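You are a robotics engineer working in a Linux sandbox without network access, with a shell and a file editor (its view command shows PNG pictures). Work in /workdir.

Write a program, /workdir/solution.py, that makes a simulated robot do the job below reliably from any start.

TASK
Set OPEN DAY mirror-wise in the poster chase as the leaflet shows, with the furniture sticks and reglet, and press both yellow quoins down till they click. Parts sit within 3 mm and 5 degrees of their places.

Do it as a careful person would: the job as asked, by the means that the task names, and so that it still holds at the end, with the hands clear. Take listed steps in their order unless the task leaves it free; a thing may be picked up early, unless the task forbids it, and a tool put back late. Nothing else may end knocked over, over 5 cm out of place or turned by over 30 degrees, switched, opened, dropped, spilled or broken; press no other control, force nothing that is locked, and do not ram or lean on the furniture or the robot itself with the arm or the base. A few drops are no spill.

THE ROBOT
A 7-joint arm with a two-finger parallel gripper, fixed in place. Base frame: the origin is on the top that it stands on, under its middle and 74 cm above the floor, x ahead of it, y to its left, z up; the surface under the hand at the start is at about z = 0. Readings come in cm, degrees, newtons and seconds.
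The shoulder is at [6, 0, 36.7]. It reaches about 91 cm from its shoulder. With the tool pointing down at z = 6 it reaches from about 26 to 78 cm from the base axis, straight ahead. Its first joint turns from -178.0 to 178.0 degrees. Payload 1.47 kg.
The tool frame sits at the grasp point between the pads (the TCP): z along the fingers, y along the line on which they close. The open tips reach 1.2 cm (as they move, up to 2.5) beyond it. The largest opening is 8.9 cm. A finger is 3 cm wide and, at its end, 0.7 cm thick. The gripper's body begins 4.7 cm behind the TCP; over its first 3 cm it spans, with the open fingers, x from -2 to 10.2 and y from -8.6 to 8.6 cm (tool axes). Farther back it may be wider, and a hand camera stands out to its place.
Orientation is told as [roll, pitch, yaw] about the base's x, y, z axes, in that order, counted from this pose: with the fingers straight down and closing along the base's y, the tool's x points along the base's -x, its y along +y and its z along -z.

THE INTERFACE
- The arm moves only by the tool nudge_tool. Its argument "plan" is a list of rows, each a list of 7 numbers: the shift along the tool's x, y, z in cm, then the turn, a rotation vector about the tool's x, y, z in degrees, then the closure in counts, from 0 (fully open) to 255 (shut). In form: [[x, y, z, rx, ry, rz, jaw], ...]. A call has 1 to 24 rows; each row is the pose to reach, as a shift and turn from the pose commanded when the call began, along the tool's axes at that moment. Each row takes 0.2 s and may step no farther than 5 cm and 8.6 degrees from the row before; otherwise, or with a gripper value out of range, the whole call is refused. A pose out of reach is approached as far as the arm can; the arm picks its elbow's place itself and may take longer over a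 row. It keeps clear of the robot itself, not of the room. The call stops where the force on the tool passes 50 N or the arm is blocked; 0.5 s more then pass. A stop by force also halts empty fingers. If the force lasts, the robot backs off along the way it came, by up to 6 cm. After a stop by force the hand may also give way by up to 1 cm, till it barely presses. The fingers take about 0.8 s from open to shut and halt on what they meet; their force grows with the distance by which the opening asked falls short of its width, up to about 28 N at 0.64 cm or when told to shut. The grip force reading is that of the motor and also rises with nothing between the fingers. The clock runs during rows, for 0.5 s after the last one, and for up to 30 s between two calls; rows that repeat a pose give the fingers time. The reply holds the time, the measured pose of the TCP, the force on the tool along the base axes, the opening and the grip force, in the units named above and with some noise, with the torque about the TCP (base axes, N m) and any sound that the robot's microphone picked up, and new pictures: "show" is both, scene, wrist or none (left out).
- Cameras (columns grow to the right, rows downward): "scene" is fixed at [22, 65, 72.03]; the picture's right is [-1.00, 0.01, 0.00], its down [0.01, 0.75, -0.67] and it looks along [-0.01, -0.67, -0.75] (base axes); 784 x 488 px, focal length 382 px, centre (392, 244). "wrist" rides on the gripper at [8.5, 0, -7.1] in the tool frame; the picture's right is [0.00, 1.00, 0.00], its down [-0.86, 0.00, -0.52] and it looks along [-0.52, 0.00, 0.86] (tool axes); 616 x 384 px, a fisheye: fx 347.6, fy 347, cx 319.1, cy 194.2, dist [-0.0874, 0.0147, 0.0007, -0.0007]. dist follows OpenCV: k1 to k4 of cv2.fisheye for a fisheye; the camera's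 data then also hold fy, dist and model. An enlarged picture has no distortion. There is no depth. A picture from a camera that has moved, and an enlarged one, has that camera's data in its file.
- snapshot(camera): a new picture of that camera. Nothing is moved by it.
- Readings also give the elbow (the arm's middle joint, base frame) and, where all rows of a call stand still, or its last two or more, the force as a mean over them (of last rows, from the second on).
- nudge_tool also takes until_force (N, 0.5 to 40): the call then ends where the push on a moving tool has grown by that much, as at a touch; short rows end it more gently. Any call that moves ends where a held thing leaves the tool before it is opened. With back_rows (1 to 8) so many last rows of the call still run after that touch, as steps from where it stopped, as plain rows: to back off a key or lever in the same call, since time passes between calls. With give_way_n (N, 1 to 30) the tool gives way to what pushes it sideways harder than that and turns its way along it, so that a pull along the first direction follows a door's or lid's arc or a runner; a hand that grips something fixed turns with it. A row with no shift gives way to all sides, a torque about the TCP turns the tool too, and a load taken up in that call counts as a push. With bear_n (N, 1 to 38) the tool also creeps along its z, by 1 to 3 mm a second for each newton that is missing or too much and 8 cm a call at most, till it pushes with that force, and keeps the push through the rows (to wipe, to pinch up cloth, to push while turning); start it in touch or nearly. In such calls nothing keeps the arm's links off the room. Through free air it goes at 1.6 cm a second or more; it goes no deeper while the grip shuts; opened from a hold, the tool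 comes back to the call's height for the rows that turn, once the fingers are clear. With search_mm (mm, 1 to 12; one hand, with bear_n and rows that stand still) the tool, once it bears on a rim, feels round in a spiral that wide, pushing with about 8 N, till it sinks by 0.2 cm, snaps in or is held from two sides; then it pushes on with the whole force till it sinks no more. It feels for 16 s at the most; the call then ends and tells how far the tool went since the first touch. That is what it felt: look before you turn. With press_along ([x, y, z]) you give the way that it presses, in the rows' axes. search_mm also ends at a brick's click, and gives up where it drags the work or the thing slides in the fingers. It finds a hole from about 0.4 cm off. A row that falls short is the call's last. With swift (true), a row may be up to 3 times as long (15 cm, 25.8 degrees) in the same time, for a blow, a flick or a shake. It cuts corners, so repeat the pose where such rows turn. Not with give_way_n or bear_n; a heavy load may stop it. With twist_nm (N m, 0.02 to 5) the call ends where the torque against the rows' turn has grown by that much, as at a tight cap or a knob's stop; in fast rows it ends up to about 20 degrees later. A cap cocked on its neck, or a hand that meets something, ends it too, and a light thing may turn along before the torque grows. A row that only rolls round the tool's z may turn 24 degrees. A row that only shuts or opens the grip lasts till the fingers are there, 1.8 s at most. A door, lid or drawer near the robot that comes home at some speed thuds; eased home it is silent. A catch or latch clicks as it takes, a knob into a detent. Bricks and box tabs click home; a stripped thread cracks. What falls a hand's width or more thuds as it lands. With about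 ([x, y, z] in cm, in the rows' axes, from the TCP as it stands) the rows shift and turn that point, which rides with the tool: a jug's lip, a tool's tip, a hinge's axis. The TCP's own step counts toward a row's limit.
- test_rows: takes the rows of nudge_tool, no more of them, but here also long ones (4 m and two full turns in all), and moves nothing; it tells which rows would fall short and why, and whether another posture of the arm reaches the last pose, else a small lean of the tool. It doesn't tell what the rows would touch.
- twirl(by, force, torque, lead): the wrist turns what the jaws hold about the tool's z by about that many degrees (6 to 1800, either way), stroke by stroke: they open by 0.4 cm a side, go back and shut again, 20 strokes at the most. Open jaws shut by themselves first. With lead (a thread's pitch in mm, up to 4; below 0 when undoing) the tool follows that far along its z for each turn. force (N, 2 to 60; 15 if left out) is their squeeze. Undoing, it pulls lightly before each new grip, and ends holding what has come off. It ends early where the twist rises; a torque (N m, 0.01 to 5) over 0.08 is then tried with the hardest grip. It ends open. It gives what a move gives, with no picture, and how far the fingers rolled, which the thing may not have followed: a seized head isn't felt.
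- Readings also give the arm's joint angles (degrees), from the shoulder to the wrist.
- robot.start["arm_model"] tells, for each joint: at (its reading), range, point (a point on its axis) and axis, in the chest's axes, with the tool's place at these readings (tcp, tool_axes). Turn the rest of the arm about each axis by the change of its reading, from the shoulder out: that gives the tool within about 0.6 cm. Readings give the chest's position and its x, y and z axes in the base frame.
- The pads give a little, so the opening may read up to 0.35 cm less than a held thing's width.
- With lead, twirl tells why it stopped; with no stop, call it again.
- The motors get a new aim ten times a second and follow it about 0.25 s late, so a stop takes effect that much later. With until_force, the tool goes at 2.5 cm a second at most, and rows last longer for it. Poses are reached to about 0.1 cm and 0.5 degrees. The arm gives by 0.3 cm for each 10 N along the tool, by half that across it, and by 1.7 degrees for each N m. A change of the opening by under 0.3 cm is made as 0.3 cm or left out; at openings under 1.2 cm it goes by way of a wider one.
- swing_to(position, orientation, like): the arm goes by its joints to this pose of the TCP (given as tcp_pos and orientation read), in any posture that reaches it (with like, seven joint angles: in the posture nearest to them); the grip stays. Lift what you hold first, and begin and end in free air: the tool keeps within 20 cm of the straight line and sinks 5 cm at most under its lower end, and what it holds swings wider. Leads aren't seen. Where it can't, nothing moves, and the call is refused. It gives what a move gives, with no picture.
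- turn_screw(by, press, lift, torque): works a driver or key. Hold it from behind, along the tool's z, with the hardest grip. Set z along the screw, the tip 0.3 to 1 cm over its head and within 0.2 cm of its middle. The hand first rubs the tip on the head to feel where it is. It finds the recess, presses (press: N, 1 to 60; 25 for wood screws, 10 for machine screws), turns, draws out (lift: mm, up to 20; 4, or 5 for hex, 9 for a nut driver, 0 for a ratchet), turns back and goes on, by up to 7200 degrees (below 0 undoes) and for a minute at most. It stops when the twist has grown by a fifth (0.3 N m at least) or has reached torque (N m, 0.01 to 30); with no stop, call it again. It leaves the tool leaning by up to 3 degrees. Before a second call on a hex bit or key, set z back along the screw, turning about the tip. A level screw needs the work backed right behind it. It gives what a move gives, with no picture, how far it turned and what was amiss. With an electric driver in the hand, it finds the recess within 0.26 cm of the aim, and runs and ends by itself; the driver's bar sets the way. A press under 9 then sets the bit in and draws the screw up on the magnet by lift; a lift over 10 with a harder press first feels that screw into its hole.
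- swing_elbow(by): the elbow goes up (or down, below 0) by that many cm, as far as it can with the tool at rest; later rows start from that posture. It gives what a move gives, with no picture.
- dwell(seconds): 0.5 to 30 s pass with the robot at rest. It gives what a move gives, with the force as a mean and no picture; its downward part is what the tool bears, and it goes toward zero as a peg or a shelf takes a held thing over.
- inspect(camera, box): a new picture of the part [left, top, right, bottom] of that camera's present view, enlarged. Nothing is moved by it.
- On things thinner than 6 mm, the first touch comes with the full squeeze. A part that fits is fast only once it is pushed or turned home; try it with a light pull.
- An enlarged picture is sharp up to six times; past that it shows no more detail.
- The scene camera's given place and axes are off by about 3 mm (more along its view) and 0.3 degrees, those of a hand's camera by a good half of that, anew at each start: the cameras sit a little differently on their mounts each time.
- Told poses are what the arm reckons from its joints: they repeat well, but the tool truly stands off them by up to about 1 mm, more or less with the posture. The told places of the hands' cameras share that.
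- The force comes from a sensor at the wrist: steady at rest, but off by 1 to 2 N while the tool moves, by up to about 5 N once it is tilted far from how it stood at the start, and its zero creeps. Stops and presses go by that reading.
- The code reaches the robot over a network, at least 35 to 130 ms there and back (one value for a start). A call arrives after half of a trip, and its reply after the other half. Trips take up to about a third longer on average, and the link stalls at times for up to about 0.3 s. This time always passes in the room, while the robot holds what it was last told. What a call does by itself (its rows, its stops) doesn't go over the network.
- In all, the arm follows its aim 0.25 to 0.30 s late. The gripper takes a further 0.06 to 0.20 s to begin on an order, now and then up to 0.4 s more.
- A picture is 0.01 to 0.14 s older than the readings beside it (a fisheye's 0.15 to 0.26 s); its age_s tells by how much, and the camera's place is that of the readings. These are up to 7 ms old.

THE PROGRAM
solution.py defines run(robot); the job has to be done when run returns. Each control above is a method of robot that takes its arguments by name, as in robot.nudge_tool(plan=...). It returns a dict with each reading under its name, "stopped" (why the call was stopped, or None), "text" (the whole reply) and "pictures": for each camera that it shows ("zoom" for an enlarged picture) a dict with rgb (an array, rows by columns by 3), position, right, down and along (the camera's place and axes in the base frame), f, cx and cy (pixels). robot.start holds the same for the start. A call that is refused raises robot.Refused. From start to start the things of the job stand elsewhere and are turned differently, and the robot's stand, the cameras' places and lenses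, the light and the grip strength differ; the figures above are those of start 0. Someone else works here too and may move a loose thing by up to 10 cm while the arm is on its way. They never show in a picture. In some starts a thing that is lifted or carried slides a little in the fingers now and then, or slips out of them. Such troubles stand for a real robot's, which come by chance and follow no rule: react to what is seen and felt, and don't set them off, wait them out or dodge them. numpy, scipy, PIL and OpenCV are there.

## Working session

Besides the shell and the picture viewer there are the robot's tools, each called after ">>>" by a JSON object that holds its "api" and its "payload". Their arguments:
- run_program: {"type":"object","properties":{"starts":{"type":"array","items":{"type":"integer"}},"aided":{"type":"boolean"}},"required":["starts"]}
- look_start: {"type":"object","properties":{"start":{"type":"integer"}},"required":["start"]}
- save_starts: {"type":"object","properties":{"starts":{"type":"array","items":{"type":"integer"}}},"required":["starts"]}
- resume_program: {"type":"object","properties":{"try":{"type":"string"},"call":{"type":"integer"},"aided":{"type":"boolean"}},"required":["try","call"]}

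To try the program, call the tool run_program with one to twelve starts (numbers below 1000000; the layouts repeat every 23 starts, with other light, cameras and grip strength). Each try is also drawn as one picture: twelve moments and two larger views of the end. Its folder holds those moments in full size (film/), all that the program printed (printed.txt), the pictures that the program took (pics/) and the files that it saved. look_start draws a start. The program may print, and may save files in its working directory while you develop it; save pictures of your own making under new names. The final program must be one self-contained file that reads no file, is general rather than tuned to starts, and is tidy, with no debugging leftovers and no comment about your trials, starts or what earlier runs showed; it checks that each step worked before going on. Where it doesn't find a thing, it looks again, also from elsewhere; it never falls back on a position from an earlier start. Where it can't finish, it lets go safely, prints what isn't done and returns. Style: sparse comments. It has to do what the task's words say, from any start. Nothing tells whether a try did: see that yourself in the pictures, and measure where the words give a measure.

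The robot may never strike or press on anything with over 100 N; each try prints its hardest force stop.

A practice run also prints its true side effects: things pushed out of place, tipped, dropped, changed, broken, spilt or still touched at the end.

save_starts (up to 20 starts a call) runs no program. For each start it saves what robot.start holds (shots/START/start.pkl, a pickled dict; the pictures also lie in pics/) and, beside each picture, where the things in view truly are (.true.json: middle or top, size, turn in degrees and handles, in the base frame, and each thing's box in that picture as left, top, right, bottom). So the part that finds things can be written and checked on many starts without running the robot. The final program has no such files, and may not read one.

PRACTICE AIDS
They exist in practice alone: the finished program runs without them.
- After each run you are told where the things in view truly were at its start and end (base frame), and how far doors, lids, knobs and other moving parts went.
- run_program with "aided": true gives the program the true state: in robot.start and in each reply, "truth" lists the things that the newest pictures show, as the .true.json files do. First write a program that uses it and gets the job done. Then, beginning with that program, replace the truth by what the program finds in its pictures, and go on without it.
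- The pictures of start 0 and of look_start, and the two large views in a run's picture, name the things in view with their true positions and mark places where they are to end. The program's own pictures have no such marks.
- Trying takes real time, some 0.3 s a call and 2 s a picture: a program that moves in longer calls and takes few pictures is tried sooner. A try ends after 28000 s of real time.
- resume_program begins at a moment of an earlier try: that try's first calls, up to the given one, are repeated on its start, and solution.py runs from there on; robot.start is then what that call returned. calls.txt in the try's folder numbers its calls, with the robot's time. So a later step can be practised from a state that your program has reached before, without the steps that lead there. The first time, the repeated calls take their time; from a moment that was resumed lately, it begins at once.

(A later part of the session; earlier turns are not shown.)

```bash
cd /workdir && cat src/5_job.py
```

```text
PATIENCE = 36


def parallax(eye, views):
    """How far an eye lies from that of one view, or from the line through those of two."""
    offset, line = eye - views[0].eye, unit(views[-1].eye - views[0].eye)
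    return norm(offset - (offset @ line) * line)


class Compositor:
    def __init__(self, robot):
        self.arm = Arm(robot)
        self.bench = self.held = self.grasp = self.jammed = self.attempt = None
        self.calibrated = self.disturbed = False
        self.tolerance = 0.24

    def held_box(self):
        return Box(inv(self.grasp), self.held.shape.size / 2) if self.held else None

    def swing(self, goal):
        """One leg of a way. If the hand meets something, it goes back and keeps away from there from then on."""
        arm, start = self.arm, (self.arm.aim, self.arm.joints)
        try:
            return arm.swing(goal)
        except Trouble as trouble:
            if 'left the tool' not in str(trouble):
                self.bench.fixtures += [Box(arm.pose @ box.pose, box.half + 1) for box in HAND_BODY]
                arm.follow(*start)
            raise

    def travel(self, goal):
        refused = []
        for _ in range(4):
            way = Router(self.arm, self.bench.obstacles(), self.held_box()).route(goal, refused)
            stuck = next((pose for pose in way if not self.swing(pose)), None)
            if stuck is None:
                return
            if stuck is goal:
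                return self.arm.follow(goal, self.arm.links.inverse(goal))
            refused.append(stuck)
        raise Trouble('the arm finds no way')

    def vantages(self, target, distance, unlike=()):
        """Hand poses from which the camera sees target, from another side than the views unlike, the handiest first."""
        arm, links = self.arm, self.arm.links
        points, wanted, options = self.bench.obstacles(), np.r_[ring(target, 3), ring(target, 7)], []
        eye = apply(inv(arm.lens.hand), arm.lens.eye)
        sight = apply(turn('y', -22), [0, 0, distance])
        for away, lean in itertools.product(range(-135, 136, 45), (10, -15, -33, 30, 45)):
            hand = shift(*target[:2], 1) @ pointing(links.azimuth(target) + away, lean) @ shift(*-(eye + sight))
            joints = links.inverse(hand)
            if joints is not None and clearance(points, hand, WIDE, self.held_box(), links.spheres(joints)) > 1.5:
                hidden = np.any([box.hides(apply(hand, eye), wanted) for box in self.bench.fixtures], 0)
                change = norm(untwist(inv(arm.aim) @ hand)[3:])
                sameness = max(0, 11 - parallax(apply(hand, eye), unlike)) if unlike else 0
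                cost = 6 * hidden.mean() + strain(joints) + change / 150 + abs(lean - 15) / 60 + sameness
                options.append((cost, hand))
        return [hand for _, hand in sorted(options, key=lambda option: option[0])]

    def look_at(self, target, radius, distance, unlike=()):
        for hand in self.vantages(target, distance, unlike)[:4]:
            try:
                self.travel(hand)
            except Trouble:
                continue
            self.arm.grip(WIDE)
            return self.arm.zoom(ring(target, radius))
        raise Trouble('a place on the table cannot be seen')

    def panorama(self, height):
        """Wide pictures of the whole table, taken from above everything on it."""
        arm = self.arm

        def station(azimuth, radius, lean):
            return shift(*arm.links.shoulder[:2]) @ turn('z', azimuth) @ shift(radius, 0, height) @ pointing(0, lean)

        azimuth = arm.links.azimuth(arm.aim[:, 3])
        if self.bench:
            self.travel(station(azimuth, 38, 8))
        else:
            arm.move(raised(arm.aim, height + 2 - arm.aim[2, 3]))
            if not any(arm.swing(station(azimuth, radius, 8)) for radius in (38, 46, 30)):
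                arm.move(station(azimuth, 38, 8))
        arm.grip(WIDE)
        side, views = -1 if azimuth < 0 else 1, []
        near, far = [(a, 36, 8) for a in (70, 35, 0, -35, -70)], [(a, 44, 45) for a in (-54, -18, 18, 54)]
        for goal, radius, lean in near + far:
            arc = np.linspace(azimuth, side * goal, 2 + int(abs(side * goal - azimuth) / 20))[1:]
            if not arm.swing(station(arc[-1], radius, lean)):
                arm.move(*[station(a, radius, lean) for a in arc])
            views.append(arm.snapshot())
            azimuth = side * goal
        return views

    def survey(self, height=40.0):
        views = self.panorama(height)
        brightness = balance_colours(self.arm.camera, views)
        leaflet = find_leaflet(views)
        fixtures = ROBOT_STAND + ([] if leaflet is None else leaflet_boxes(leaflet))
        table = TableMap(views, brightness, fixtures)
        fits = [fit(views, chase_outline, pose, reaches=(1.2, 0.6, 0.3), screens=fixtures + chase_walls(pose))
                for pose in chase_guesses(views, Grid((0, -75), (90, 75), RIM, 0.3), fixtures)]
        if not fits:
            raise Trouble('the chase is not in sight')
        chase = max(fits, key=lambda result: result[1])[0]
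        known = fixtures + [Box(chase, np.array([*OUTER, RIM]))]
        spots = patches(table.grid, table.warm & ~table.near(known[1:], 0.5))
        fixtures += table.strangers(known) + ([] if leaflet is None else table.backdrop(leaflet))
        earlier, self.bench = self.bench, Bench(table, fixtures, chase)
        if self.calibrated:
            self.bench.chase, self.bench.placed, self.bench.last_seen = earlier.chase, earlier.placed, earlier.last_seen
            self.bench.loose = [part for part in earlier.loose if earlier.in_chase(part.pose[:3, 3], 2.0)]
        else:
            self.measure_chase()
        self.explore(spots)

    def over_chase(self, height, turned=0.0):
        middle = self.bench.chase[:2, 3]
        return shift(*middle, height) @ pointing(self.arm.links.azimuth(middle) + turned)

    def view_chase(self, height, turned=0.0):
        self.travel(self.over_chase(height, turned))
        self.arm.grip(WIDE)
        return self.arm.zoom(Box(self.bench.chase, np.array([*OUTER, RIM])).grown(1.0).skin(4.0))

    def measure_chase(self):
        """Feels the chase's floor for the true level, then calibrates the camera on the chase."""
        arm, bench = self.arm, self.bench
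        touch = self.over_chase(FLOOR + tip_reach(0))
        self.travel(raised(touch, 4))
        arm.grip(0)
        arm.feel(raised(touch, 0.8))
        felt = arm.feel(raised(touch, -0.7), 3.0, 0.08)
        level = arm.pose[2, 3] - touch[2, 3]
        arm.move(raised(touch, 4))
        if felt and abs(level) < 0.6:
            arm.set_level(level)
        views = [self.view_chase(height, turned) for height, turned in ((14, -115), (14, 0), (14, 115), (28, 0))]
        bench.chase, share = calibrate(arm.camera, views, raised(bench.chase, -bench.chase[2, 3]))
        self.calibrated = share > 0.35
        if not self.calibrated:
            arm.camera.mount = np.eye(4)
            raise Trouble('the chase is not where it seemed to be')

    def find_chase(self, turned=0.0):
        """Looks at the chase, and for it if it has been moved; returns the picture."""
        bench, view = self.bench, self.view_chase(15, turned)
        if bench.track_chase(view):
            return view
        self.travel(self.over_chase(32, turned))
        wide = self.arm.snapshot()
        poses = chase_guesses([wide], Grid.around(bench.chase[:3, 3], 32, RIM, 0.3), bench.fixtures)
        if any(bench.track_chase(wide, guess=pose) for pose in poses):
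            view = self.view_chase(15, turned)
            if bench.track_chase(view, guess=bench.chase):
                return view
        raise Trouble('the chase is not to be seen')

    def explore(self, spots):
        """Looks closely at the spots that no known part explains, till the forme's parts are all found."""
        bench, eye = self.bench, self.arm.aim[:3, 3]
        while True:
            spots = [spot for spot in spots if all(part.box().distance(spot) > 0.3 for part in bench.parts())
                     and all(box.distance(spot) > 1 for box in bench.fixtures)]
            spots.sort(key=lambda spot: norm(spot - eye) + 200 * bench.out_of_the_way(spot))
            if not spots or bench.out_of_the_way(spots[0]) and not bench.lacking():
                break
            eye = spots.pop(0)
            with suppress(Trouble):
                self.look_round(eye)
        bench.unknown += spots

    def look_round(self, place):
        self.bench.observe(self.look_at(place, 16, 36), place, 17)

    def study(self, shape, spot, radius):
        """Looks for one part near a spot, however it may lie."""
        views = []
        for _ in range(3):
            views.append(self.look_at(spot, shape.radius + radius, 26, views))
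        score, part = self.bench.locate(views, shape, spot, radius)
        if score > SURE:
            self.bench.loose.append(part)
            self.bench.unknown = [spot for spot in self.bench.unknown if part.box().distance(spot) > 1.5]

    def search(self, shape):
        """The looks in which a lost part may turn up, the likeliest first."""
        if shape in self.bench.last_seen:
            place = self.bench.last_seen[shape]
            yield functools.partial(self.study, shape, place, 9)
            for spot in [place, *sorted(ring(place, 9)[::3], key=norm)]:
                yield functools.partial(self.look_round, spot)
            yield functools.partial(self.study, shape, self.bench.chase[:3, 3], 11)
            yield self.review
        for _ in range(2):
            for spot in sorted(self.bench.unknown, key=lambda spot: norm(spot - self.arm.aim[:3, 3]))[:5]:
                yield functools.partial(self.study, shape, spot, 4 + shape.radius / 2)
            yield self.survey

    def find(self, shape):
        looks = self.search(shape)
        while not self.bench.candidates(shape):
            look = next(looks, None)
            if look is None:
                raise Trouble(f'no loose {shape.name} is to be seen')
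            with suppress(Trouble):
                look()

    def sight(self, part):
        """Measures a loose part from where the hand is, if enough of it shows from there."""
        bench, place = self.bench, part.pose[:3, 3]
        view = self.arm.zoom(np.r_[ring(place, part.shape.radius + 2.5), part.box().corners()])
        if bench.shown(view, part) < 0.45:
            return
        if bench.lies_flat(part) and part.pose[2, 3] < 4:
            hidden_glyph = part.shape.glyph and tilt(part.pose) > 45
            seen = bench.identify(view, place, 1.5, [part.shape] if hidden_glyph else bench.kin(part.shape), part)
        else:
            score, shape, pose = judge(view, part.shape, part.pose, bench.screens(place, part),
                                       spread=(0.3, 0.3, 0.1, 2, 2, 3))
            # One view tells less about a perched part than the three in which it was found.
            pose = bench.flattened(shape, pose) if bench.lies_flat(part) else part.pose
            seen = Part(shape, pose) if score > 0.55 else None
        if seen and seen.twin and seen.twin.shape is part.shape:
            seen = seen.twin
        if not seen or seen.shape is not part.shape:
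            bench.forget(part)
            bench.loose += [seen] if seen and bench.has_room(seen) else []
            raise Trouble(f'the {part.shape.name} is not where it was')
        part.pose = min((seen.pose @ alike for alike in part.shape.alike), key=lambda pose: norm(pose - part.pose))
        part.twin = seen.twin

    def reach_for(self, part, slot):
        """Brings the open fingers just over the part, planning anew after each look at it."""
        arm, transfer = self.arm, Planner(self.arm, self.bench, part, slot).plan()
        for _ in range(4):
            self.attempt = transfer.pick
            self.travel(hover_over(transfer.pick))
            arm.grip(max(transfer.opening, 5.5))
            for close in (False, True):
                self.sight(part)
                earlier, transfer = transfer, Planner(arm, self.bench, part, slot).revise(transfer)
                if norm(untwist(inv(earlier.pick) @ transfer.pick) / (2, 2, 2, 10, 10, 10)) > 1:
                    break
                arm.jaw = jaw_counts(transfer.opening if close else max(transfer.opening, 5.5))
                arm.move(raised(transfer.pick, 3.0))
            else:
                return transfer
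        raise Trouble(f'the {part.shape.name} does not stay in one place')

    def pick(self, part, slot):
        arm, transfer = self.arm, self.reach_for(part, slot)
        self.bench.forget(part)
        blocked = arm.feel(transfer.pick, 6.0, 0.4) > 0.25
        if not blocked:
            arm.grip(0)
        if blocked or not -0.55 < arm.opening - transfer.width < 0.8:
            arm.grip(transfer.opening)
            arm.move(raised(transfer.pick, 3.5), hover_over(transfer.pick))
            raise Trouble(f'the fingers did not get hold of the {part.shape.name}')
        self.held, self.grasp, self.attempt, self.bench.failed = part, transfer.grasp, None, []
        self.lift(transfer.pick, max(1.5, CARRY - part.box().corners()[:, 2].min()))
        return transfer

    def lift(self, hand, height):
        """Lifts the held part and, as far as there is room, takes it away from the table's edge."""
        arm, router = self.arm, Router(self.arm, self.bench.obstacles(), self.held_box())
        low, high = raised(hand, 0.7 * height), raised(hand, height)
        inland = (shift(*share * self.bench.table.inward(hand[:3, 3], INLAND)) @ high for share in (1.0, 0.5))
        arm.move(low, next((goal for goal in inland if router.open_way(low, goal)), high), step=1.6)

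    def slide(self, part):
        """Presses the shut fingertips on a part and draws it to where it can be taken."""
        arm, before = self.arm, part.pose
        hand, way = Planner(arm, self.bench, part).sliding()
        self.attempt = hand
        arm.grip(0)
        self.travel(drawn_back(hand))
        self.sight(part)
        if apart(part.pose, before) > 0.4:
            return
        self.bench.forget(part)
        touched = not arm.feel(raised(hand, 0.7)) and arm.drag(raised(hand, -0.55), way, 25.0)
        arm.move(raised(arm.aim, 0.7), drawn_back(arm.aim), step=2.0)
        if not touched:
            raise Trouble(f'the fingertips did not find the {part.shape.name}')
        self.bench.failed.append(hand)
        self.attempt = None
        self.look_round(before[:3, 3] + way)

    def release(self, opening):
        part = self.held
        part.pose = self.bench.flattened(part.shape, self.arm.aim @ inv(self.grasp))
        part.twin = self.held = None
        self.bench.loose.append(part)
        self.arm.grip(opening)
        top = part.box().corners()[:, 2].max()
        self.arm.move(raised(self.arm.aim, max(4.0, top + 4.5 - self.arm.aim[2, 3])), step=1.5)

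    def put_down(self, target, width, leeway=0.7):
< truncated 32 characters >rget @ self.grasp
        self.travel(raised(hand, CARRY))
        left = arm.feel(raised(hand, 0.7), 5.0, 0.35)
        left += 0.7 if left else arm.feel(raised(hand, 0.03), 4.0, 0.15)
        if not left and target[2, 3] > 3:
            arm.feel(raised(hand, -0.5), 2.5, 0.06)
        if left > leeway:
            arm.move(raised(hand, CARRY))
            self.bench.unknown.append(target[:3, 3])
            raise Trouble(f'the {self.held.shape.name} met something on its way down')
        self.release(width + 1.1)

    def check_grasp(self):
        """Measures how the held part sits between the fingers."""
        arm, shape = self.arm, self.held.shape
        pose = arm.pose @ inv(self.grasp)
        view = arm.zoom(Box(pose, shape.size / 2 + 0.8).skin(1.0))
        top = inv(self.grasp)[2, 3] - shape.size[2] / 2
        shade = [] if shape.glyph else [Box.between((-1.3, -0.8, top - 0.01), (1.3, 0.8, top), arm.pose)]
        fitted = functools.partial(judge, view, shape, screens=shade, shown=0.25, axes=arm.pose)
        score, _, pose = fitted(pose, spread=(0.3, 0.1, 0.15, 0.1, 0.3, 0.3))
        slides = [arm.pose @ shift(x, 0, z + 2) @ turn('y', pitch) @ shift(z=-2) @ inv(self.grasp) for x, z, pitch in
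                  ((0, 0, 0), (0.7, 0, 0), (-0.7, 0, 0), (0, 0.5, 0), (0, 0, 8), (0, 0, -8))]
        slid = max((fitted(start, spread=(0.5, 0.1, 0.3, 0.1, 5, 0.3)) for start in slides), key=lambda t: t[0])
        if slid[0] > score + 0.06:
            score, _, pose = slid
        if score < (0.45 if shape.kind == 'quoin' else 0.58):
            raise Trouble(f'the {shape.name} does not sit in the fingers as it should')
        self.grasp = inv(pose) @ arm.pose

    def insert(self, slot):
        """Lowers the held part into the chase a little short of its place, against its left neighbour."""
        arm, bench, shape = self.arm, self.bench, slot.shape
        snug = slot.narrow and shape.size[0] > 15
        aside = 0.0 if shape.kind == 'quoin' else 0.4
        height = 1.38 if slot.narrow else 0.25 if shape.kind == 'quoin' else 0.1

        def hand(x, y, z, pitch=-3.0 * snug):
            return slot.pose(bench.chase) @ shift(x, y, z) @ turn('y', pitch) @ self.grasp

        self.travel(hand(aside, -slot.gap, CARRY - FLOOR))
        held = Box(arm.pose @ inv(self.grasp), shape.size / 2 + 0.3)
        if not bench.track_chase(arm.snapshot(), [held]):
            raise Trouble('the chase is not where it was')
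        self.check_grasp()
        arm.move(hand(aside, -slot.gap, 3.0))
        left = arm.feel(hand(aside, -slot.gap, height), 5.0, 0.25)
        if left > (1.0 if shape.kind == 'quoin' else 0.15 if slot.narrow else 0.5):
            arm.move(hand(aside, -slot.gap, CARRY - FLOOR))
            raise Trouble(f'the {slot.title} met something on its way down')
        if shape.kind != 'quoin':
            height += left + 0.08 * (left > 0)
            x = -0.08 + arm.feel(hand(-0.08, -slot.gap, height), 3.5, 0.08)
            if snug:
                arm.feel(hand(x + 0.07, -slot.gap, height, 0.0), 4.0, 0.1)
            if slot.narrow:
                arm.feel(hand(x + 0.07, -0.08, height, 0.0), 3.5, 0.1)
        self.release(shape.size[1] + 0.45)

    def inspect(self, part, slot):
        """Measures a part in the chase from above; returns its offset from its place, in the slot's axes."""
        arm, place, radius = self.arm, part.pose[:3, 3], part.shape.radius
        sides = [shift(*place[:2], 9 + radius) @ pointing(heading_of(arm.aim) + turned) @ shift(radius - 7)
                 for turned in (0, 180, 90, -90)]
        self.travel(min(sides, key=lambda hand: arm.links.inverse(hand) is None))
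        arm.grip(WIDE)
        pose = self.bench.measure(arm.zoom(ring(place, radius + 1.0)), part)
        if pose is None:
            self.bench.forget(part)
            raise Trouble(f'the {slot.title} is not where it was put')
        part.pose = pose
        if not slot.nearly_holds(self.bench.chase, part):
            raise Trouble(f'the {slot.title} is not near its place')
        return slot.offset(self.bench.chase, pose)

    def handiest(self, pose):
        """Of the two hand poses that put the fingers in the same place, the easier one."""
        def cost(hand):
            joints = self.arm.links.inverse(hand)
            if joints is None:
                return np.inf
            return strain(joints) + abs(joints[6] - self.arm.joints[6]) / 60

        return min((pose, pose @ turn('z', 180)), key=cost)

    def push(self, part, slot, sideways):
        """Pushes a part home along the slot's y, or sideways to the left; False if the fingers have no room."""
        arm, shape = self.arm, part.shape
        x, y, _, _, _, yaw = slot.offset(self.bench.chase, part.pose)
        length, width, height = shape.size
        slant = abs(np.sin(np.radians(yaw)))
        if sideways:
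            beside = 0.0 if shape.kind == 'letter' else -0.45 if slot.narrow else -0.9
            opening, heading, tips = 0.0, 90, 1.55 if shape.kind == 'letter' else 0.95
            end = np.array([length / 2 + FINGER - 0.1, beside])
            start = end + (max(x, 0) + 0.45 + 1.5 * slant, 0)
        elif slot.narrow:
            # One finger goes between the stick and the wall, the other outside the chase.
            opening, heading, tips = 4.2, 0, 1.0
            wall = width / 2 + (1.4 if slot.yaw else 1.5)
            end = np.array([0, -width / 2 - opening / 2 - FINGER + 0.12])
            start = np.array([0, (y - width / 2 - wall) / 2 - opening / 2 - FINGER / 2])
        elif shape.kind == 'letter':
            opening, heading, tips = 0.0, 0, 1.7
            end = np.array([max(0.0, 1.75 - length / 2), -width / 2 - FINGER + 0.1])
            start = end + (0, y - 0.4 - 1.5 * slant)
        else:
            opening, heading, tips = 6.0, 90, 0.22
            end = np.array([0, -width / 2 - FINGER_HALF_WIDTH + 0.12])
            start = end + (0, y - 0.5 - 4 * slant)
        frame = slot.pose(self.bench.chase) @ shift(z=tips - height / 2 + tip_reach(opening))
        begin = self.handiest(frame @ shift(*start) @ pointing(heading))
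        finish = frame @ shift(*end - start) @ inv(frame) @ begin
        self.travel(raised(begin, 4.0 - tips))
        arm.grip(opening)
        blocked = arm.feel(begin, 5.0, 0.3) > 0.3
        if not blocked:
            arm.feel(finish, 6.0, 0.15)
            arm.move(shift(*0.35 * unit((begin - finish)[:3, 3])) @ arm.pose)
            part.pose = slot.pose(self.bench.chase) @ (shift(0, y) if sideways else shift(x, 0))
        arm.move(raised(arm.aim, 4))
        return not blocked

    def tamp(self, part, slot):
        """Feels that a stick lies on the floor of its channel; if no finger fits behind it, draws it in by its top."""
        arm, frame = self.arm, slot.pose(self.bench.chase)
        x, y, *_ = self.inspect(part, slot)
        top = self.handiest(frame @ shift(x, y - 0.45, part.shape.top + tip_reach(0)) @ pointing(0))
        arm.grip(0)
        self.travel(raised(top, 3.5))
        perched = arm.feel(raised(top, 0.3), 4.0, 0.25)
        if not perched and y < -0.35:
            arm.drag(raised(top, -0.35), -(y + 0.05) * frame[:3, 1], 12.0)
        arm.move(raised(arm.aim, 4))
        if perched:
            raise Jammed(f'the {slot.title} does not lie flat')

    def hemmed_in(self, slot):
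        return any(later in self.bench.placed for later in FORME[FORME.index(slot) + 1:])

    def push_home(self, part, slot):
        """Pushes till the part is seen at home; what is left after a push each way is the camera's error."""
        slack = {False: 0.1, True: 0.12}
        if slot.narrow:
            self.tamp(part, slot)
        for _ in range(6):
            x, y, _, _, _, yaw = self.inspect(part, slot)
            sideways = bool(y > -slack[False] and abs(yaw) < 2.5)
            if sideways and (x < slack[True] or slot.yaw):
                return
            slack[sideways] += 0.08
            if not self.push(part, slot, sideways):
                if self.hemmed_in(slot):
                    return
                break
        raise Jammed(f'the {slot.title} does not go home')

    def press(self, part, slot):
        """Presses a quoin down, harder each time, till it clicks."""
        arm = self.arm
        self.inspect(part, slot)
        seat = self.handiest(slot.pose(self.bench.chase) @ shift(z=part.shape.top + tip_reach(0)) @ pointing(0))
        arm.grip(0)
        self.travel(raised(seat, 2.6))
        level = arm.feel(seat, 4.0, 0.25) < 1.1
        for force in (16, 25, 33, 40):
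            if level and not arm.clicked:
                arm.feel(raised(seat, -2.0), force, 0.1)
        arm.move(raised(seat, 4))
        if not arm.clicked:
            raise Jammed(f'the {slot.title} has not clicked')

    def misplaced(self, tolerance):
        """The slots whose parts look out of place from two sides, with the pose seen, if any."""
        bench, suspects = self.bench, {slot: None for slot in self.bench.placed if slot.shape.kind != 'quoin'}
        for turned in (-45, 60):
            view = self.find_chase(turned) if suspects else None
            for slot in list(suspects):
                pose = suspects[slot] = bench.measure(view, bench.placed[slot])
                if pose is None:
                    shaded = not slot.shape.glyph and not slot.narrow and self.hemmed_in(slot)
                    fine = shaded or bench.shown(view, bench.placed[slot]) < 0.5
                else:
                    x, y, _, _, _, yaw = slot.offset(bench.chase, pose)
                    fine = np.hypot(x, y) < tolerance and abs(yaw) < 4
                if fine:
                    del suspects[slot]
        return suspects

    def review(self):
        """Takes up again what has shifted in the forme since it was placed."""
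        bench, suspects = self.bench, self.misplaced(self.tolerance)
        self.disturbed = False
        self.tolerance = self.tolerance + 0.05 if suspects else 0.24
        for slot, pose in suspects.items():
            part = bench.placed.pop(slot)
            bench.forget(part)
            if pose is not None:
                bench.loose.append(Part(part.shape, pose))

    def transfer(self, part, slot=None):
        try:
            transfer = self.pick(part, slot)
        except Cramped:
            return self.slide(part)
        if transfer.target is None:
            self.grasp, self.arm.clicked = inv(transfer.alike) @ self.grasp, False
            self.insert(slot)
        else:
            self.put_down(transfer.target, transfer.width)

    def open_slots(self):
        return [slot for slot in FORME if not self.bench or slot not in self.bench.placed]

    def seat(self, part, slot):
        try:
            (self.press if part.shape.kind == 'quoin' else self.push_home)(part, slot)
        except Jammed:
            self.jammed = slot
            self.bench.forget(part)
            self.study(part.shape, part.pose[:3, 3], 2)
            raise
        part.pose, self.bench.placed[slot] = slot.pose(self.bench.chase), part
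        self.bench.loose.remove(part)
        self.disturbed |= slot.title in ('letter D', 'side stick')

    def advance(self):
        """Does the next thing that the forme needs."""
        bench, jammed, self.jammed = self.bench, self.jammed, None
        for slot, part in itertools.product(self.open_slots()[::-1], bench.loose):
            if slot is not jammed and slot.nearly_holds(bench.chase, part):
                return self.seat(part, slot)
        slot = self.open_slots()[0]
        for part in bench.loose:
            if part.shape is not slot.shape and bench.in_chase(part.pose[:3, 3], 2.0):
                return self.transfer(part)
        parts = bench.candidates(slot.shape)
        if not parts:
            return self.find(slot.shape)
        self.transfer(min(parts, key=lambda part: apart(part.pose, bench.chase) + 50 * bool(part.twin)), slot)

    def free_hand(self):
        """Sets down whatever is still in the fingers."""
        arm, part = self.arm, self.held
        arm.settle()
        if part is None:
            return
        part.pose = arm.pose @ inv(self.grasp)
        if arm.opening < 0.25:
            self.held = None
            self.bench.forget(part)
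            return
        target = Planner(arm, self.bench, part).destination(self.grasp, arm.opening + 0.1, part.pose)
        if target is None:
            raise Trouble('there is no free place on the table')
        self.put_down(target, arm.opening + 0.1, CARRY)

    def recover(self):
        """Frees the hand and looks at the place where something went wrong."""
        place, part = self.arm.pose[:3, 3], self.held
        if self.attempt is not None:
            self.bench.failed.append(self.attempt)
            place, self.attempt = self.attempt[:3, 3], None
        self.free_hand()
        if self.bench.in_chase(place, 8.0):
            self.disturbed = len(self.open_slots()) > 1
            with suppress(Trouble):
                self.find_chase()
        if part and part not in self.bench.loose:
            self.study(part.shape, place, 9)
        self.look_round(place)
        for shape in self.bench.lost_in_chase():
            self.study(shape, self.bench.chase[:3, 3], 11)

    def next_step(self, amiss):
        if not self.calibrated:
            return self.survey
        if amiss or self.held:
            return self.recover
        return self.review if self.disturbed and not self.bench.littered() else self.advance

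    def work(self):
        steps, amiss = collections.Counter(), False
        while self.open_slots() and max(steps.values(), default=0) < PATIENCE:
            steps[self.open_slots()[0]] += 1
            step = self.next_step(amiss)
            try:
                step()
                amiss = False
            except (Trouble, self.arm.robot.Refused) as trouble:
                print(f'{trouble}; looking again')
                amiss = step != self.recover

    def finish(self):
        """Lets go, moves the hand clear and tells what is not done."""
        arm, undone = self.arm, self.open_slots()
        with suppress(Trouble):
            self.free_hand()
        with suppress(Trouble):
            if self.held:
                arm.feel(raised(arm.aim, -arm.aim[2, 3]))
                self.release(arm.opening + 1.0)
        if self.calibrated:
            try:
                undone += self.misplaced(0.33)
            except Trouble as trouble:
                print(f'the forme could not be checked: {trouble}')
        with suppress(Trouble):
            arm.move(raised(arm.aim, max(0.0, 24 - arm.aim[2, 3])))
        print('not done: ' + ', '.join(slot.title for slot in undone) if undone else 'OPEN DAY is set and locked')


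def run(robot):
    compositor = Compositor(robot)
    try:
        compositor.work()
    finally:
        compositor.finish()
```

```bash
cd /workdir && cat src/4_bench.py
```

```text
SURE = 0.66
CARRY = 4.5
INLAND = 12.0
NOTHING = np.zeros((0, 3))


def guesses(shapes, tumbled=False):
    return [(shape, rest) for shape in shapes for rest in (shape.tumbled_rests() if tumbled else shape.usual_rests())]


def ring(middle, radius):
    return np.array([apply(shift(*middle[:2]) @ turn('z', a), [radius, 0, 1]) for a in range(0, 360, 30)])


class Bench:
    """What is known to stand on the table."""

    def __init__(self, table, fixtures, chase):
        self.table, self.fixtures, self.chase = table, fixtures, chase
        self.loose, self.placed, self.unknown, self.last_seen, self.failed = [], {}, [], {}, []

    def has_failed(self, hand):
        """Whether reaching for a part with this hand pose has gone wrong twice."""
        return sum(norm((hand - other) * (5, 5, 5, 1)) < 1.5 for other in self.failed) > 1

    def parts(self, but=None):
        return [part for part in (*self.loose, *self.placed.values()) if part is not but]

    def missing(self):
        """The shapes that may still lie about."""
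        known = [slot.shape for slot in self.placed]
        return [shape for shape in SHAPES.values() if known.count(shape) < 1 + (shape.name == 'short stick')]

    def lacking(self, but=None):
        """The forme's shapes that are not accounted for."""
        known = collections.Counter(part.shape for part in self.parts(but))
        return collections.Counter(slot.shape for slot in FORME) - known

    def lost_in_chase(self):
        lacking = self.lacking()
        return [shape for shape, place in self.last_seen.items() if shape in lacking and self.in_chase(place, 2.0)]

    def kin(self, shape):
        return [other for other in self.missing() if (other.kind, other.colour) == (shape.kind, shape.colour)]

    def candidates(self, shape):
        if not any(part.shape is shape for part in self.loose):
            self.loose = [part.twin if part.twin and part.twin.shape is shape else part for part in self.loose]
        return [part for part in self.loose if part.shape is shape]

    def boxes(self, but=None):
        return self.fixtures + chase_walls(self.chase) + [part.box() for part in self.parts(but)]

    def screens(self, near, but=None):
        small = [box for box in self.boxes(but)[len(self.fixtures):] if box.distance(at_height(near, 1)) < 13]
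        return [box.grown(0.5) for box in self.fixtures] + small

    def obstacles(self, but=None):
        boxes = self.boxes(but) + [Box(shift(*spot[:2], 1.2), np.array([2, 2, 1.2])) for spot in self.unknown]
        return np.concatenate([box.skin(0.55 if box.half[2] < 1.2 and box.half.max() < 11 else 1.5) for box in boxes])

    def out_of_the_way(self, spots, margin=0.0):
        """Whether something tall stands between the chase and each spot."""
        eye = at_height(self.chase[:3, 3], 8)
        return np.any([box.grown(margin).hides(eye, spots) for box in self.fixtures], 0)

    def in_chase(self, point, margin=0.0):
        return (abs(apply(inv(self.chase), at_height(point, 0))[:2]) < np.array(INNER) + margin).all()

    def ground(self, point):
        return FLOOR if self.in_chase(point) else 0.0

    def forget(self, part):
        self.last_seen[part.shape] = part.pose[:3, 3]
        if part in self.loose:
            self.loose.remove(part)

    def shown(self, view, part):
        """The share of the part's top that the view sees."""
        top = at_height(part.box().skin(1.0), part.box().corners()[:, 2].max())
        return view.sees(top, self.screens(part.pose[:3, 3], part)).mean()

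    def identify(self, view, spot, radius, shapes, known=None):
        """The part near a spot, or None. A plain part that is known to lie there has to be clearly outdone."""
        def merit(result):
            score, shape, pose = result
            return score - 0.03 * (tilt(pose) > 135) + 0.08 * bool(known and known.shape is shape and not shape.glyph)

        screens, ground = self.screens(spot, known), self.ground(spot)
        results = recognise(view, spot, radius, guesses(shapes), screens, ground)
        if not results or results[0][0] < 0.78 or results[0][1].kind == 'quoin':
            dropped = [shape for shape in shapes if shape in self.lacking(known)]
            results += recognise(view, spot, radius, guesses(dropped, tumbled=True), screens, ground)
        score, shape, pose = max(results, key=merit, default=(0, None, None))
        if score < SURE:
            return None
        part, length = Part(shape, pose), shape.size[0]
        front, back = 1 * view.sees(apply(pose, np.outer((1, -1), (length / 2 + 0.3, 0, 0))), screens)
        for other in self.kin(shape):
            if other is not shape and not shape.glyph and front + back < 2:
                part.twin = Part(other, pose @ shift((front - back) * (length - other.size[0]) / 2), part)
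        return part

    def measure(self, view, part):
        """The pose of a part that stands in the chase, or None if it is not about where it should be."""
        place = part.pose[:3, 3]
        results = recognise(view, place, 1.0, [(part.shape, np.eye(4))], self.screens(place, part), FLOOR)
        if not results or results[0][0] < 0.5:
            return None
        corners = apply(inv(self.chase) @ results[0][2], part.shape.corners)[:, :2]
        in_the_wall = np.maximum(corners.max(0) - INNER, 0) + np.minimum(corners.min(0) + INNER, 0)
        pose = self.chase @ shift(*-in_the_wall) @ inv(self.chase) @ results[0][2]
        return pose if self.has_room(Part(part.shape, pose), part) else None

    def track_chase(self, view, hidden=(), guess=None):
        """Brings the pose of the chase and of what is in it up to date; False if it is not there."""
        before = self.chase
        if guess is not None:
            self.move_chase(guess)
        spread, reaches = ((0.3, 0.3, 0.001, 0.001, 0.001, 0.2), ()) if guess is None else (LYING, (1.2, 0.6))
        screens = self.screens(self.chase[:3, 3]) + list(hidden)
        pose, share = fit([view], chase_outline, self.chase, spread, reaches + (0.4, 0.2, 0.1), screens)
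        self.move_chase(pose if share > 0.3 else before)
        return share > 0.3

    def move_chase(self, pose):
        for part in self.placed.values():
            part.pose = pose @ inv(self.chase) @ part.pose
        self.chase = pose

    def rough_poses(self, views, shape, spot, radius, screens):
        """Poses to start fitting from: found in one view, then moved along its sight line to suit the others."""
        rests = [(shape, lean @ rest) for rest in shape.usual_rests() + shape.tumbled_rests() for lean in shape.leans()]
        for view, ground in itertools.product(views, (0.2, 2.4)):
            for _, _, pose in match_stencils(view, spot, radius, rests, screens, ground, self.parts())[:3]:
                ray = (view.eye - pose[:3, 3]) / (view.eye[2] - pose[2, 3])
                yield max((shift(*ray * rise) @ pose for rise in np.arange(-1.2, 1.3, 0.4)), key=lambda pose: sum(
                    likeness(other, shape, pose, screens) for other in views if other is not view))

    def locate(self, views, shape, spot, radius):
        """Finds a part that may lean or lie on other things, from several sides; returns it with its score."""
        screens, results = self.screens(spot) + [self.table], []
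        for pose in self.rough_poses(views, shape, spot, radius, screens):
            for reaches in ((0.8, 0.5), (0.4, 0.2, 0.1)):
                pose, share = fit_part(views, shape, pose, spread=LOOSE, reaches=reaches, screens=screens)
            part = self.settled(Part(shape, pose))
            if self.has_room(part) and np.mean([novelty(view, part, self.parts()) for view in views]) > 0.35:
                score = 0.3 * share + 0.7 * np.mean([likeness(view, shape, pose, screens) for view in views])
                results.append((score - 0.03 * (tilt(pose) > 135), part))
        return max(results, key=lambda t: t[0], default=(0.0, None))

    def has_room(self, part, but=None):
        """Whether a part can be where it seems to be: on the table, and not inside something else."""
        core = Box(part.pose, np.maximum(part.shape.size / 2 - 0.45, 0.05)).skin(0.5)
        solids = self.boxes(but)[len(self.fixtures):]
        return self.table.margin(core).max() > -0.8 and all(box.distance(core).min() > 0 for box in solids)

    def flattened(self, shape, pose):
        frame = resting_frame(pose)
        attitude = turn('z', bearing(frame[:, 0])) @ inv(frame) @ pose
        return shape.resting(attitude, *pose[:2, 3], self.ground(pose[:3, 3]))

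    def lies_flat(self, part):
        flat = self.flattened(part.shape, part.pose)
        return part.pose[2, 3] < flat[2, 3] or abs(apply(flat - part.pose, part.shape.corners)).max() < 0.3

    def settled(self, part):
        """The part, laid flat on the ground if it is nearly so, or else lowered onto what is under it."""
        if self.lies_flat(part):
            return Part(part.shape, self.flattened(part.shape, part.pose))
        for drop in np.arange(0, 0.8, 0.05):
            points = apply(raised(part.pose, -drop - 0.3), part.shape.faces)
            lowest = points[points[:, 2].argmin()]
            if min(lowest[2] - self.ground(lowest), *(box.distance(points).min() for box in self.boxes())) < -0.25:
                break
        return Part(part.shape, raised(part.pose, -drop))

    def littered(self):
        """Whether a part lies on top of the forme."""
        return any(self.in_chase(part.pose[:3, 3], 2.0) and not self.lies_flat(part) for part in self.loose)

    def observe(self, view, middle, radius):
        """Brings the loose parts round a place up to date from a picture."""
        for part in list(self.loose):
            screens = self.screens(part.pose[:3, 3], part)
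            if self.shown(view, part) > 0.75 and judge(view, part.shape, part.pose, screens)[0] < 0.5:
                self.forget(part)
        grid = Grid.around(middle, radius, 0.0, 0.15)
        self.unknown = [spot for spot in self.unknown
                        if norm(spot[:2] - middle[:2]) > radius or not view.sees(spot[None])[0]]
        warm = (evidence(view, grid, [])['any'] > 0) & (self.table.margin(grid.points) > 0.3)
        for _ in range(3):
            for box in [box.grown(1.2) for box in self.fixtures] + self.boxes():
                warm[warm] = ~box.grown(0.4).hides(view.eye, grid.points[warm])
            count, unknown = len(self.loose), []
            for spot in patches(grid, warm):
                spot += (view.eye - spot) / view.eye[2]
                part = self.identify(view, spot, 3.5, self.missing())
                if part and self.has_room(part):
                    self.loose.append(part)
                else:
                    unknown.append(spot)
            if len(self.loose) == count:
                break
        self.unknown += unknown

    def free_spots(self, part):
        """Open places within easy reach to set a part down on, the best first."""
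        spots = Grid((0, -70), (75, 70), 1.0, 2.0).points.reshape(-1, 3)
        distance = norm(spots[:, :2] - (6, 0), axis=1)
        boxes = self.boxes(part) + [Box(self.chase, np.array([*OUTER, RIM]))]
        room = np.min([box.distance(at_height(spots, np.clip(box.pose[2, 3], 1, 8))) for box in boxes]
                      + [box.distance(spots) - 3 for box in self.fixtures]
                      + [norm(spots - spot, axis=1) - 3 for spot in self.unknown] + [self.table.margin(spots) - 1], 0)
        cost = (abs(distance - 43) / 8 - np.minimum(room, part.shape.radius + 4)
                + norm(spots - part.pose[:3, 3], axis=1) / 25 + np.maximum(INLAND - self.table.margin(spots), 0) / 3
                + 20 * self.out_of_the_way(spots) + 4 * self.out_of_the_way(spots, 6.0))
        chosen = []
        for i in np.argsort(cost):
            spacing = 3.9 if len(chosen) < 6 else 5.9
            if room[i] > 2.5 and 24 < distance[i] < 72 and all(norm(spots[i] - spot) > spacing for spot in chosen):
                chosen.append(spots[i])
        return chosen[:40]


@dataclass(eq=False)
class Slot:
    """A place in the forme. Its part is lowered short of it by gap and then pushed home along the slot's y."""
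    title: str
    name: str
    x: float
    y: float
    yaw: float = 0.0
    gap: float = 1.05
    depth: float = 1.3

    @property
    def shape(self):
        return SHAPES[self.name]

    @property
    def narrow(self):
        return self.shape.kind == 'stick' and self.gap < 1

    def pose(self, chase):
        return chase @ shift(self.x, self.y, FLOOR + self.shape.size[2] / 2) @ turn('z', self.yaw)

    def offset(self, chase, pose):
        offsets = [untwist(inv(self.pose(chase)) @ pose @ alike) for alike in self.shape.alike]
        return min(offsets, key=lambda six: norm(six[3:]))

    def nearly_holds(self, chase, part):
        """Whether pushing will do. Shade hides how a stick lies in a narrow channel, so that is felt later."""
        x, y, z, roll, pitch, yaw = self.offset(chase, part.pose)
        aside, above = (0.6, 1.0) if self.shape.kind == 'quoin' else (max(1.9, 0.6 + self.gap), 0.4)
        level = self.narrow or z < above and max(abs(roll), abs(pitch)) < 5
        return part.shape is self.shape and -0.5 < x < aside and -self.gap - 0.6 < y < 0.4 and abs(yaw) < 12 and level


FORME = [
    Slot('head stick', 'short stick', -1.5, 7.05, gap=1.85, depth=1.2),
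    Slot('letter N', 'N', -6.45, 3.7), Slot('letter E', 'E', -3.2, 3.7),
    Slot('letter P', 'P', -0.15, 3.7), Slot('letter O', 'O', 3.3, 3.7),
    Slot('reglet', 'reglet', -1.5, 0.75, gap=1.85, depth=1.2),
    Slot('letter Y', 'Y', -6.0, -2.2), Slot('letter A', 'A', -1.4, -2.2), Slot('letter D', 'D', 3.05, -2.2),
    Slot('foot stick', 'short stick', -1.5, -5.55, gap=0.36, depth=0.5),
    Slot('side stick', 'long stick', 6.05, 0.0, 90, gap=0.31, depth=0.5),
    Slot('long quoin', 'long quoin', -1.5, -7.12, gap=0.0, depth=0.6),
    Slot('short quoin', 'short quoin', 7.56, 0.0, 90, gap=0.0, depth=0.6),
]


@dataclass
class Transfer:
    """Take the part lying at source with the hand at pick; once it is held, the hand is at grasp in its frame.

    Then set it down at target, or bring it to the chase with its frame turned by alike.
    """
    source: np.ndarray
    pick: np.ndarray
    grasp: np.ndarray
    opening: float
    width: float
    cost: float = 0.0
    target: np.ndarray = None
    alike: np.ndarray = None


def resting_frame(pose):
    """The part's frame with its axes swapped so that z is the one nearest to upward."""
    swaps = [np.eye(4), turn('x', 180)] + [turn(axis, angle) for axis in 'xy' for angle in (90, -90)]
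    return min((pose @ swap for swap in swaps), key=tilt)


def hover_over(hand):
    return raised(hand, 3.5) @ shift(1.5, 0, -5.5)


def drawn_back(hand):
    return raised(hand, 0.7) @ shift(z=-7)


class Planner:
    """Chooses how to take one part and where to put it on its way to the slot; with no slot, just out of the way."""

    def __init__(self, arm, bench, part, slot=None):
        self.margin, self.targets, self.prospects = 0.65, {}, {}
        self.links, self.bench, self.part, self.shape, self.slot = arm.links, bench, part, part.shape, slot
        self.points, self.spots = bench.obstacles(part), bench.free_spots(part)

    def effort(self, hand, opening, margin):
        joints = self.links.inverse(hand)
        if joints is None or clearance(self.points, hand, opening, None, self.links.spheres(joints), margin) < 0:
            return np.inf
        return strain(joints)

    def approach(self, pose, hand, width, cost=0.0):
        """The transfer that starts with this grasp of the part lying at pose, if the hand can get there."""
        # Plans for later steps keep more room, so that they still hold once the part has been measured again.
        margin = self.margin + 0.4 * (pose is not self.part.pose)
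        if self.links.stretch(hand) > STRETCH - margin / 2 or self.bench.has_failed(hand):
            return None
        own = Box(pose, self.shape.size / 2).skin(0.5)
        near = self.points[norm(self.points - hand[:3, 3], axis=1) < 24]
        if clearance(near, hand, width, margin=margin) < 0:
            return None
        for extra, penalty in ((1.8, 0), (2.8, 0.1), (1.1, 0.3), (0.7, 0.8), (4.2, 0.8)):
            opening = min(width + extra, WIDE)
            if clearance(np.r_[near, own], hand, opening, margin=margin) > 0:
                cost += penalty + self.effort(hand, opening, margin)
                ways = (raised(hand, 1.2), raised(hand, CARRY), hover_over(hand))
                if cost < np.inf and all(self.effort(way, opening, margin) < np.inf for way in ways):
                    return Transfer(pose, hand, inv(pose) @ hand, opening, width, cost)
                break
        return None

    def final(self, pose):
        """The transfer from pose straight into the chase, if there is one."""
        length, width, height = self.shape.size
        offset = max(0.0, 1.85 - length / 2)
        options = []
        for heading, alike in itertools.product((0, 180), self.shape.alike):
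            if tilt(pose @ alike) < 3:
                grasp = shift(offset, 0, height / 2 - self.slot.depth + tip_reach(width)) @ pointing(heading)
                cost = self.effort(raised(self.slot.pose(self.bench.chase), 3.5) @ grasp, width, 0.3)
                transfer = self.approach(pose, pose @ alike @ grasp, width, cost)
                options += [replace(transfer, alike=alike)] if transfer else []
        return min(options, key=lambda transfer: transfer.cost, default=None)

    def holds(self, pose, leans):
        """The hand poses that would grip the part at pose firmly, with width and cost, the plainest first."""
        options, walled_in = [], self.bench.in_chase(pose[:3, 3], 2.0)
        for heading in (0, 90, 180, 270):
            frame = resting_frame(pose) @ turn('z', heading)
            length, width, height = abs(frame[:3, :3].T @ pose[:3, :3]) @ self.shape.size
            away = abs(wrap(bearing(frame[:, 0]) - self.links.azimuth(frame[:, 3])))
            offsets, depths, plumb = (0, -2.5, 2.5, -5, 5) if length > 10 else (0, -0.8, 0.8), (1.5,), ()
            if walled_in:
                offsets, depths = offsets + (0.4 - length / 2, length / 2 - 0.4), np.linspace(1.5, 0.1, 8)
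                plumb = (-np.degrees(np.arcsin(frame[2, 0])),) * (0 in leans)
            for lean, offset, depth in itertools.product(leans + plumb, offsets if width < 7 else (), depths):
                droop = abs(np.sin(np.radians(lean))) * (FINGER_HALF_WIDTH + 0.1)
                tips = max(0.22 + droop, height - depth if height < 10 else height / 2)
                hand = frame @ shift(offset, 0, tips - height / 2) @ pointing(0, lean) @ shift(z=-tip_reach(width))
                cost = abs(lean) / 35 + abs(offset) / length * 3 + (away / 110) ** 2 + 3 * (1.5 - depth)
                if self.bite(inv(pose) @ hand, width) > min(0.35 if walled_in else 0.5, 0.4 * height):
                    options.append((hand, width, cost))
        return sorted(options, key=lambda option: option[2])

    def grasps(self, pose):
        holds = self.holds(pose, (0, 15, -15, 30, -30, 40, 50, 57))
        return filter(None, (self.approach(pose, *hold) for hold in holds))

    def bite(self, grasp, width):
        """How far the part's faces reach in between the pads."""
        x, y, z = apply(inv(grasp), self.shape.faces).T
        depth = np.minimum(FINGER_HALF_WIDTH - abs(x), tip_reach(width) - z)
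        return min(depth[out > out.max() - 0.1].max() for out in (y, -y))

    def righting(self, pose):
        """A transfer in which a quarter turn of the hand brings the part nearer to upright, if there is one."""
        turns = self.shape.quarter_turns(pose)
        holds = self.holds(pose, (55, 60, 50, -35, -30)) if turns else ()
        for (pick, width, cost), angle in itertools.product(holds, (90, -90)):
            grasp = inv(pose) @ pick
            result = pick @ turn('y', angle) @ inv(grasp)
            hand = self.shape.resting(inv(resting_frame(result)) @ result, 0, 0) @ grasp
            if hand[2, 2] > -0.4 or self.shape.quarter_turns(result) >= turns or clearance(NOTHING, hand, width) < 0:
                continue
            transfer, key = self.approach(pose, pick, width, cost), tuple(grasp.round(2).ravel())
            if transfer and key not in self.targets:
                self.targets[key] = self.destination(grasp, width, result)
            if transfer and self.targets[key] is not None:
                return replace(transfer, target=self.targets[key])
        return None

    def prospect(self, pose):
        """The cost of the next step, were the part lying at pose."""
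        if norm((pose - self.part.pose) * (5, 5, 5, 1)) < 2:
            return np.inf
        key = tuple(pose.round(2).ravel())
        if self.slot and key not in self.prospects:
            transfer = self.final(pose) or self.righting(pose)
            self.prospects[key] = transfer.cost if transfer else np.inf
        return self.prospects.get(key, 0.0)

    def destination(self, grasp, width, attitude):
        """A pose on the table, as level as attitude allows, that this grasp can reach and the job can go on from."""
        attitude = inv(resting_frame(attitude)) @ attitude
        best = np.inf, None
        for count, spot in enumerate(self.spots):
            for yaw in range(0, 360, 30):
                pose = self.shape.resting(turn('z', yaw + self.links.azimuth(spot)) @ attitude, *spot[:2])
                box = Box(pose, self.shape.size / 2)
                if box.distance(self.points).min() < 1.5 or self.bench.table.margin(box.corners()).min() < 2.5:
                    continue
                transfer = self.approach(pose, pose @ grasp, width, 0.3 * count)
                if transfer and transfer.cost < best[0]:
                    best = min(best, (transfer.cost + self.prospect(pose), pose), key=lambda option: option[0])
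            if best[0] < 2.5 + 0.7 * count:
                break
        return best[1]

    def fetching(self, pose):
        """A transfer to a place on the table where the part is easier to take."""
        for transfer in itertools.islice(self.grasps(pose), 10):
            transfer.target = self.destination(transfer.grasp, transfer.width, pose)
            if transfer.target is not None:
                return transfer
        raise Cramped(f'there is no room to take the {self.shape.name}')

    def ways_out(self):
        """The shifts by which the part can slide to where it can be taken, the roomiest first."""
        def room(way):
            box = Box(shift(*way) @ self.part.pose, self.shape.size / 2)
            return min(box.distance(self.points).min(), self.bench.table.margin(box.corners()).min())

        def cost(way):
            place = self.part.pose[:3, 3] + way
            return abs(norm((place - self.links.shoulder)[:2]) - 43) / 4 - min(room(way), 4) + norm(way) / 10

        least = min(room(np.zeros(3)), 1.0) - 0.15
        ways = [apply(turn('z', angle), (length, 0, 0)) for angle in range(0, 360, 15) for length in (1, 2, 4, 7, 10)]
        for way in sorted(ways, key=cost):
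            if all(room(way * k / 8) > least for k in range(1, 9)) and any(self.grasps(shift(*way) @ self.part.pose)):
                yield way

    def touches(self, spot):
        """The feasible hand poses with the shut fingertips on a spot, the plainest first."""
        options = []
        near = self.points[norm(self.points - spot, axis=1) < 26]
        slants = ((0, 0), (25, 0), (-25, 0), (42, 0), (-42, 0), (55, 0), (0, 52), (0, -52))
        for heading, slant in itertools.product(range(0, 360, 15), slants):
            lowest = np.sign(slant) * (FINGER_HALF_WIDTH, -FINGER)
            hand = shift(*spot) @ pointing(heading, *slant) @ shift(*lowest, -tip_reach(0))
            if clearance(near, raised(hand, 0.7), 0, margin=self.margin) > 0 and not self.bench.has_failed(hand):
                effort = max(self.effort(pose, 0, self.margin) for pose in (hand, raised(hand, 0.7), drawn_back(hand)))
                options.append((effort + norm(slant) / 35, hand))
        return [hand for cost, hand in sorted(options, key=lambda option: option[0]) if cost < np.inf]

    def sliding(self):
        """A hand pose with the fingertips on the part's middle or else its leading end, and the way to draw it."""
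        frame = resting_frame(self.part.pose)
        half = abs(frame[:3, :3].T @ self.part.pose[:3, :3]) @ self.shape.size / 2
        ways, touches = list(itertools.islice(self.ways_out(), 8)), functools.cache(self.touches)
        for share, way in itertools.product((0, 1), ways):
            lead = share * np.maximum(half - 0.6, 0) * np.round(unit(way) @ frame[:3, :3])
            for hand in touches(tuple(apply(frame, at_height(lead, half[2])))):
                if all(self.effort(shift(*way * k / 4) @ hand, 0, self.margin) < np.inf for k in range(1, 5)):
                    return hand, way
        self.bench.forget(self.part)
        raise Trouble(f'there is no way to get at the {self.shape.name}')

    def plan(self):
        pose = self.part.pose
        return self.slot and (self.final(pose) or self.righting(pose)) or self.fetching(pose)

    def revise(self, earlier):
        """The earlier transfer for where the part is now known to lie, or a new one if that no longer does."""
        hand, margin, self.margin = self.part.pose @ inv(earlier.source) @ earlier.pick, self.margin, 0.3
        transfer, self.margin = self.approach(self.part.pose, hand, earlier.width), margin
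        if norm((hand - earlier.pick) * (5, 5, 5, 1)) > (2.0 if transfer else 0.25):
            return self.plan()
        return replace(earlier, source=self.part.pose, pick=hand, opening=(transfer or earlier).opening)
```

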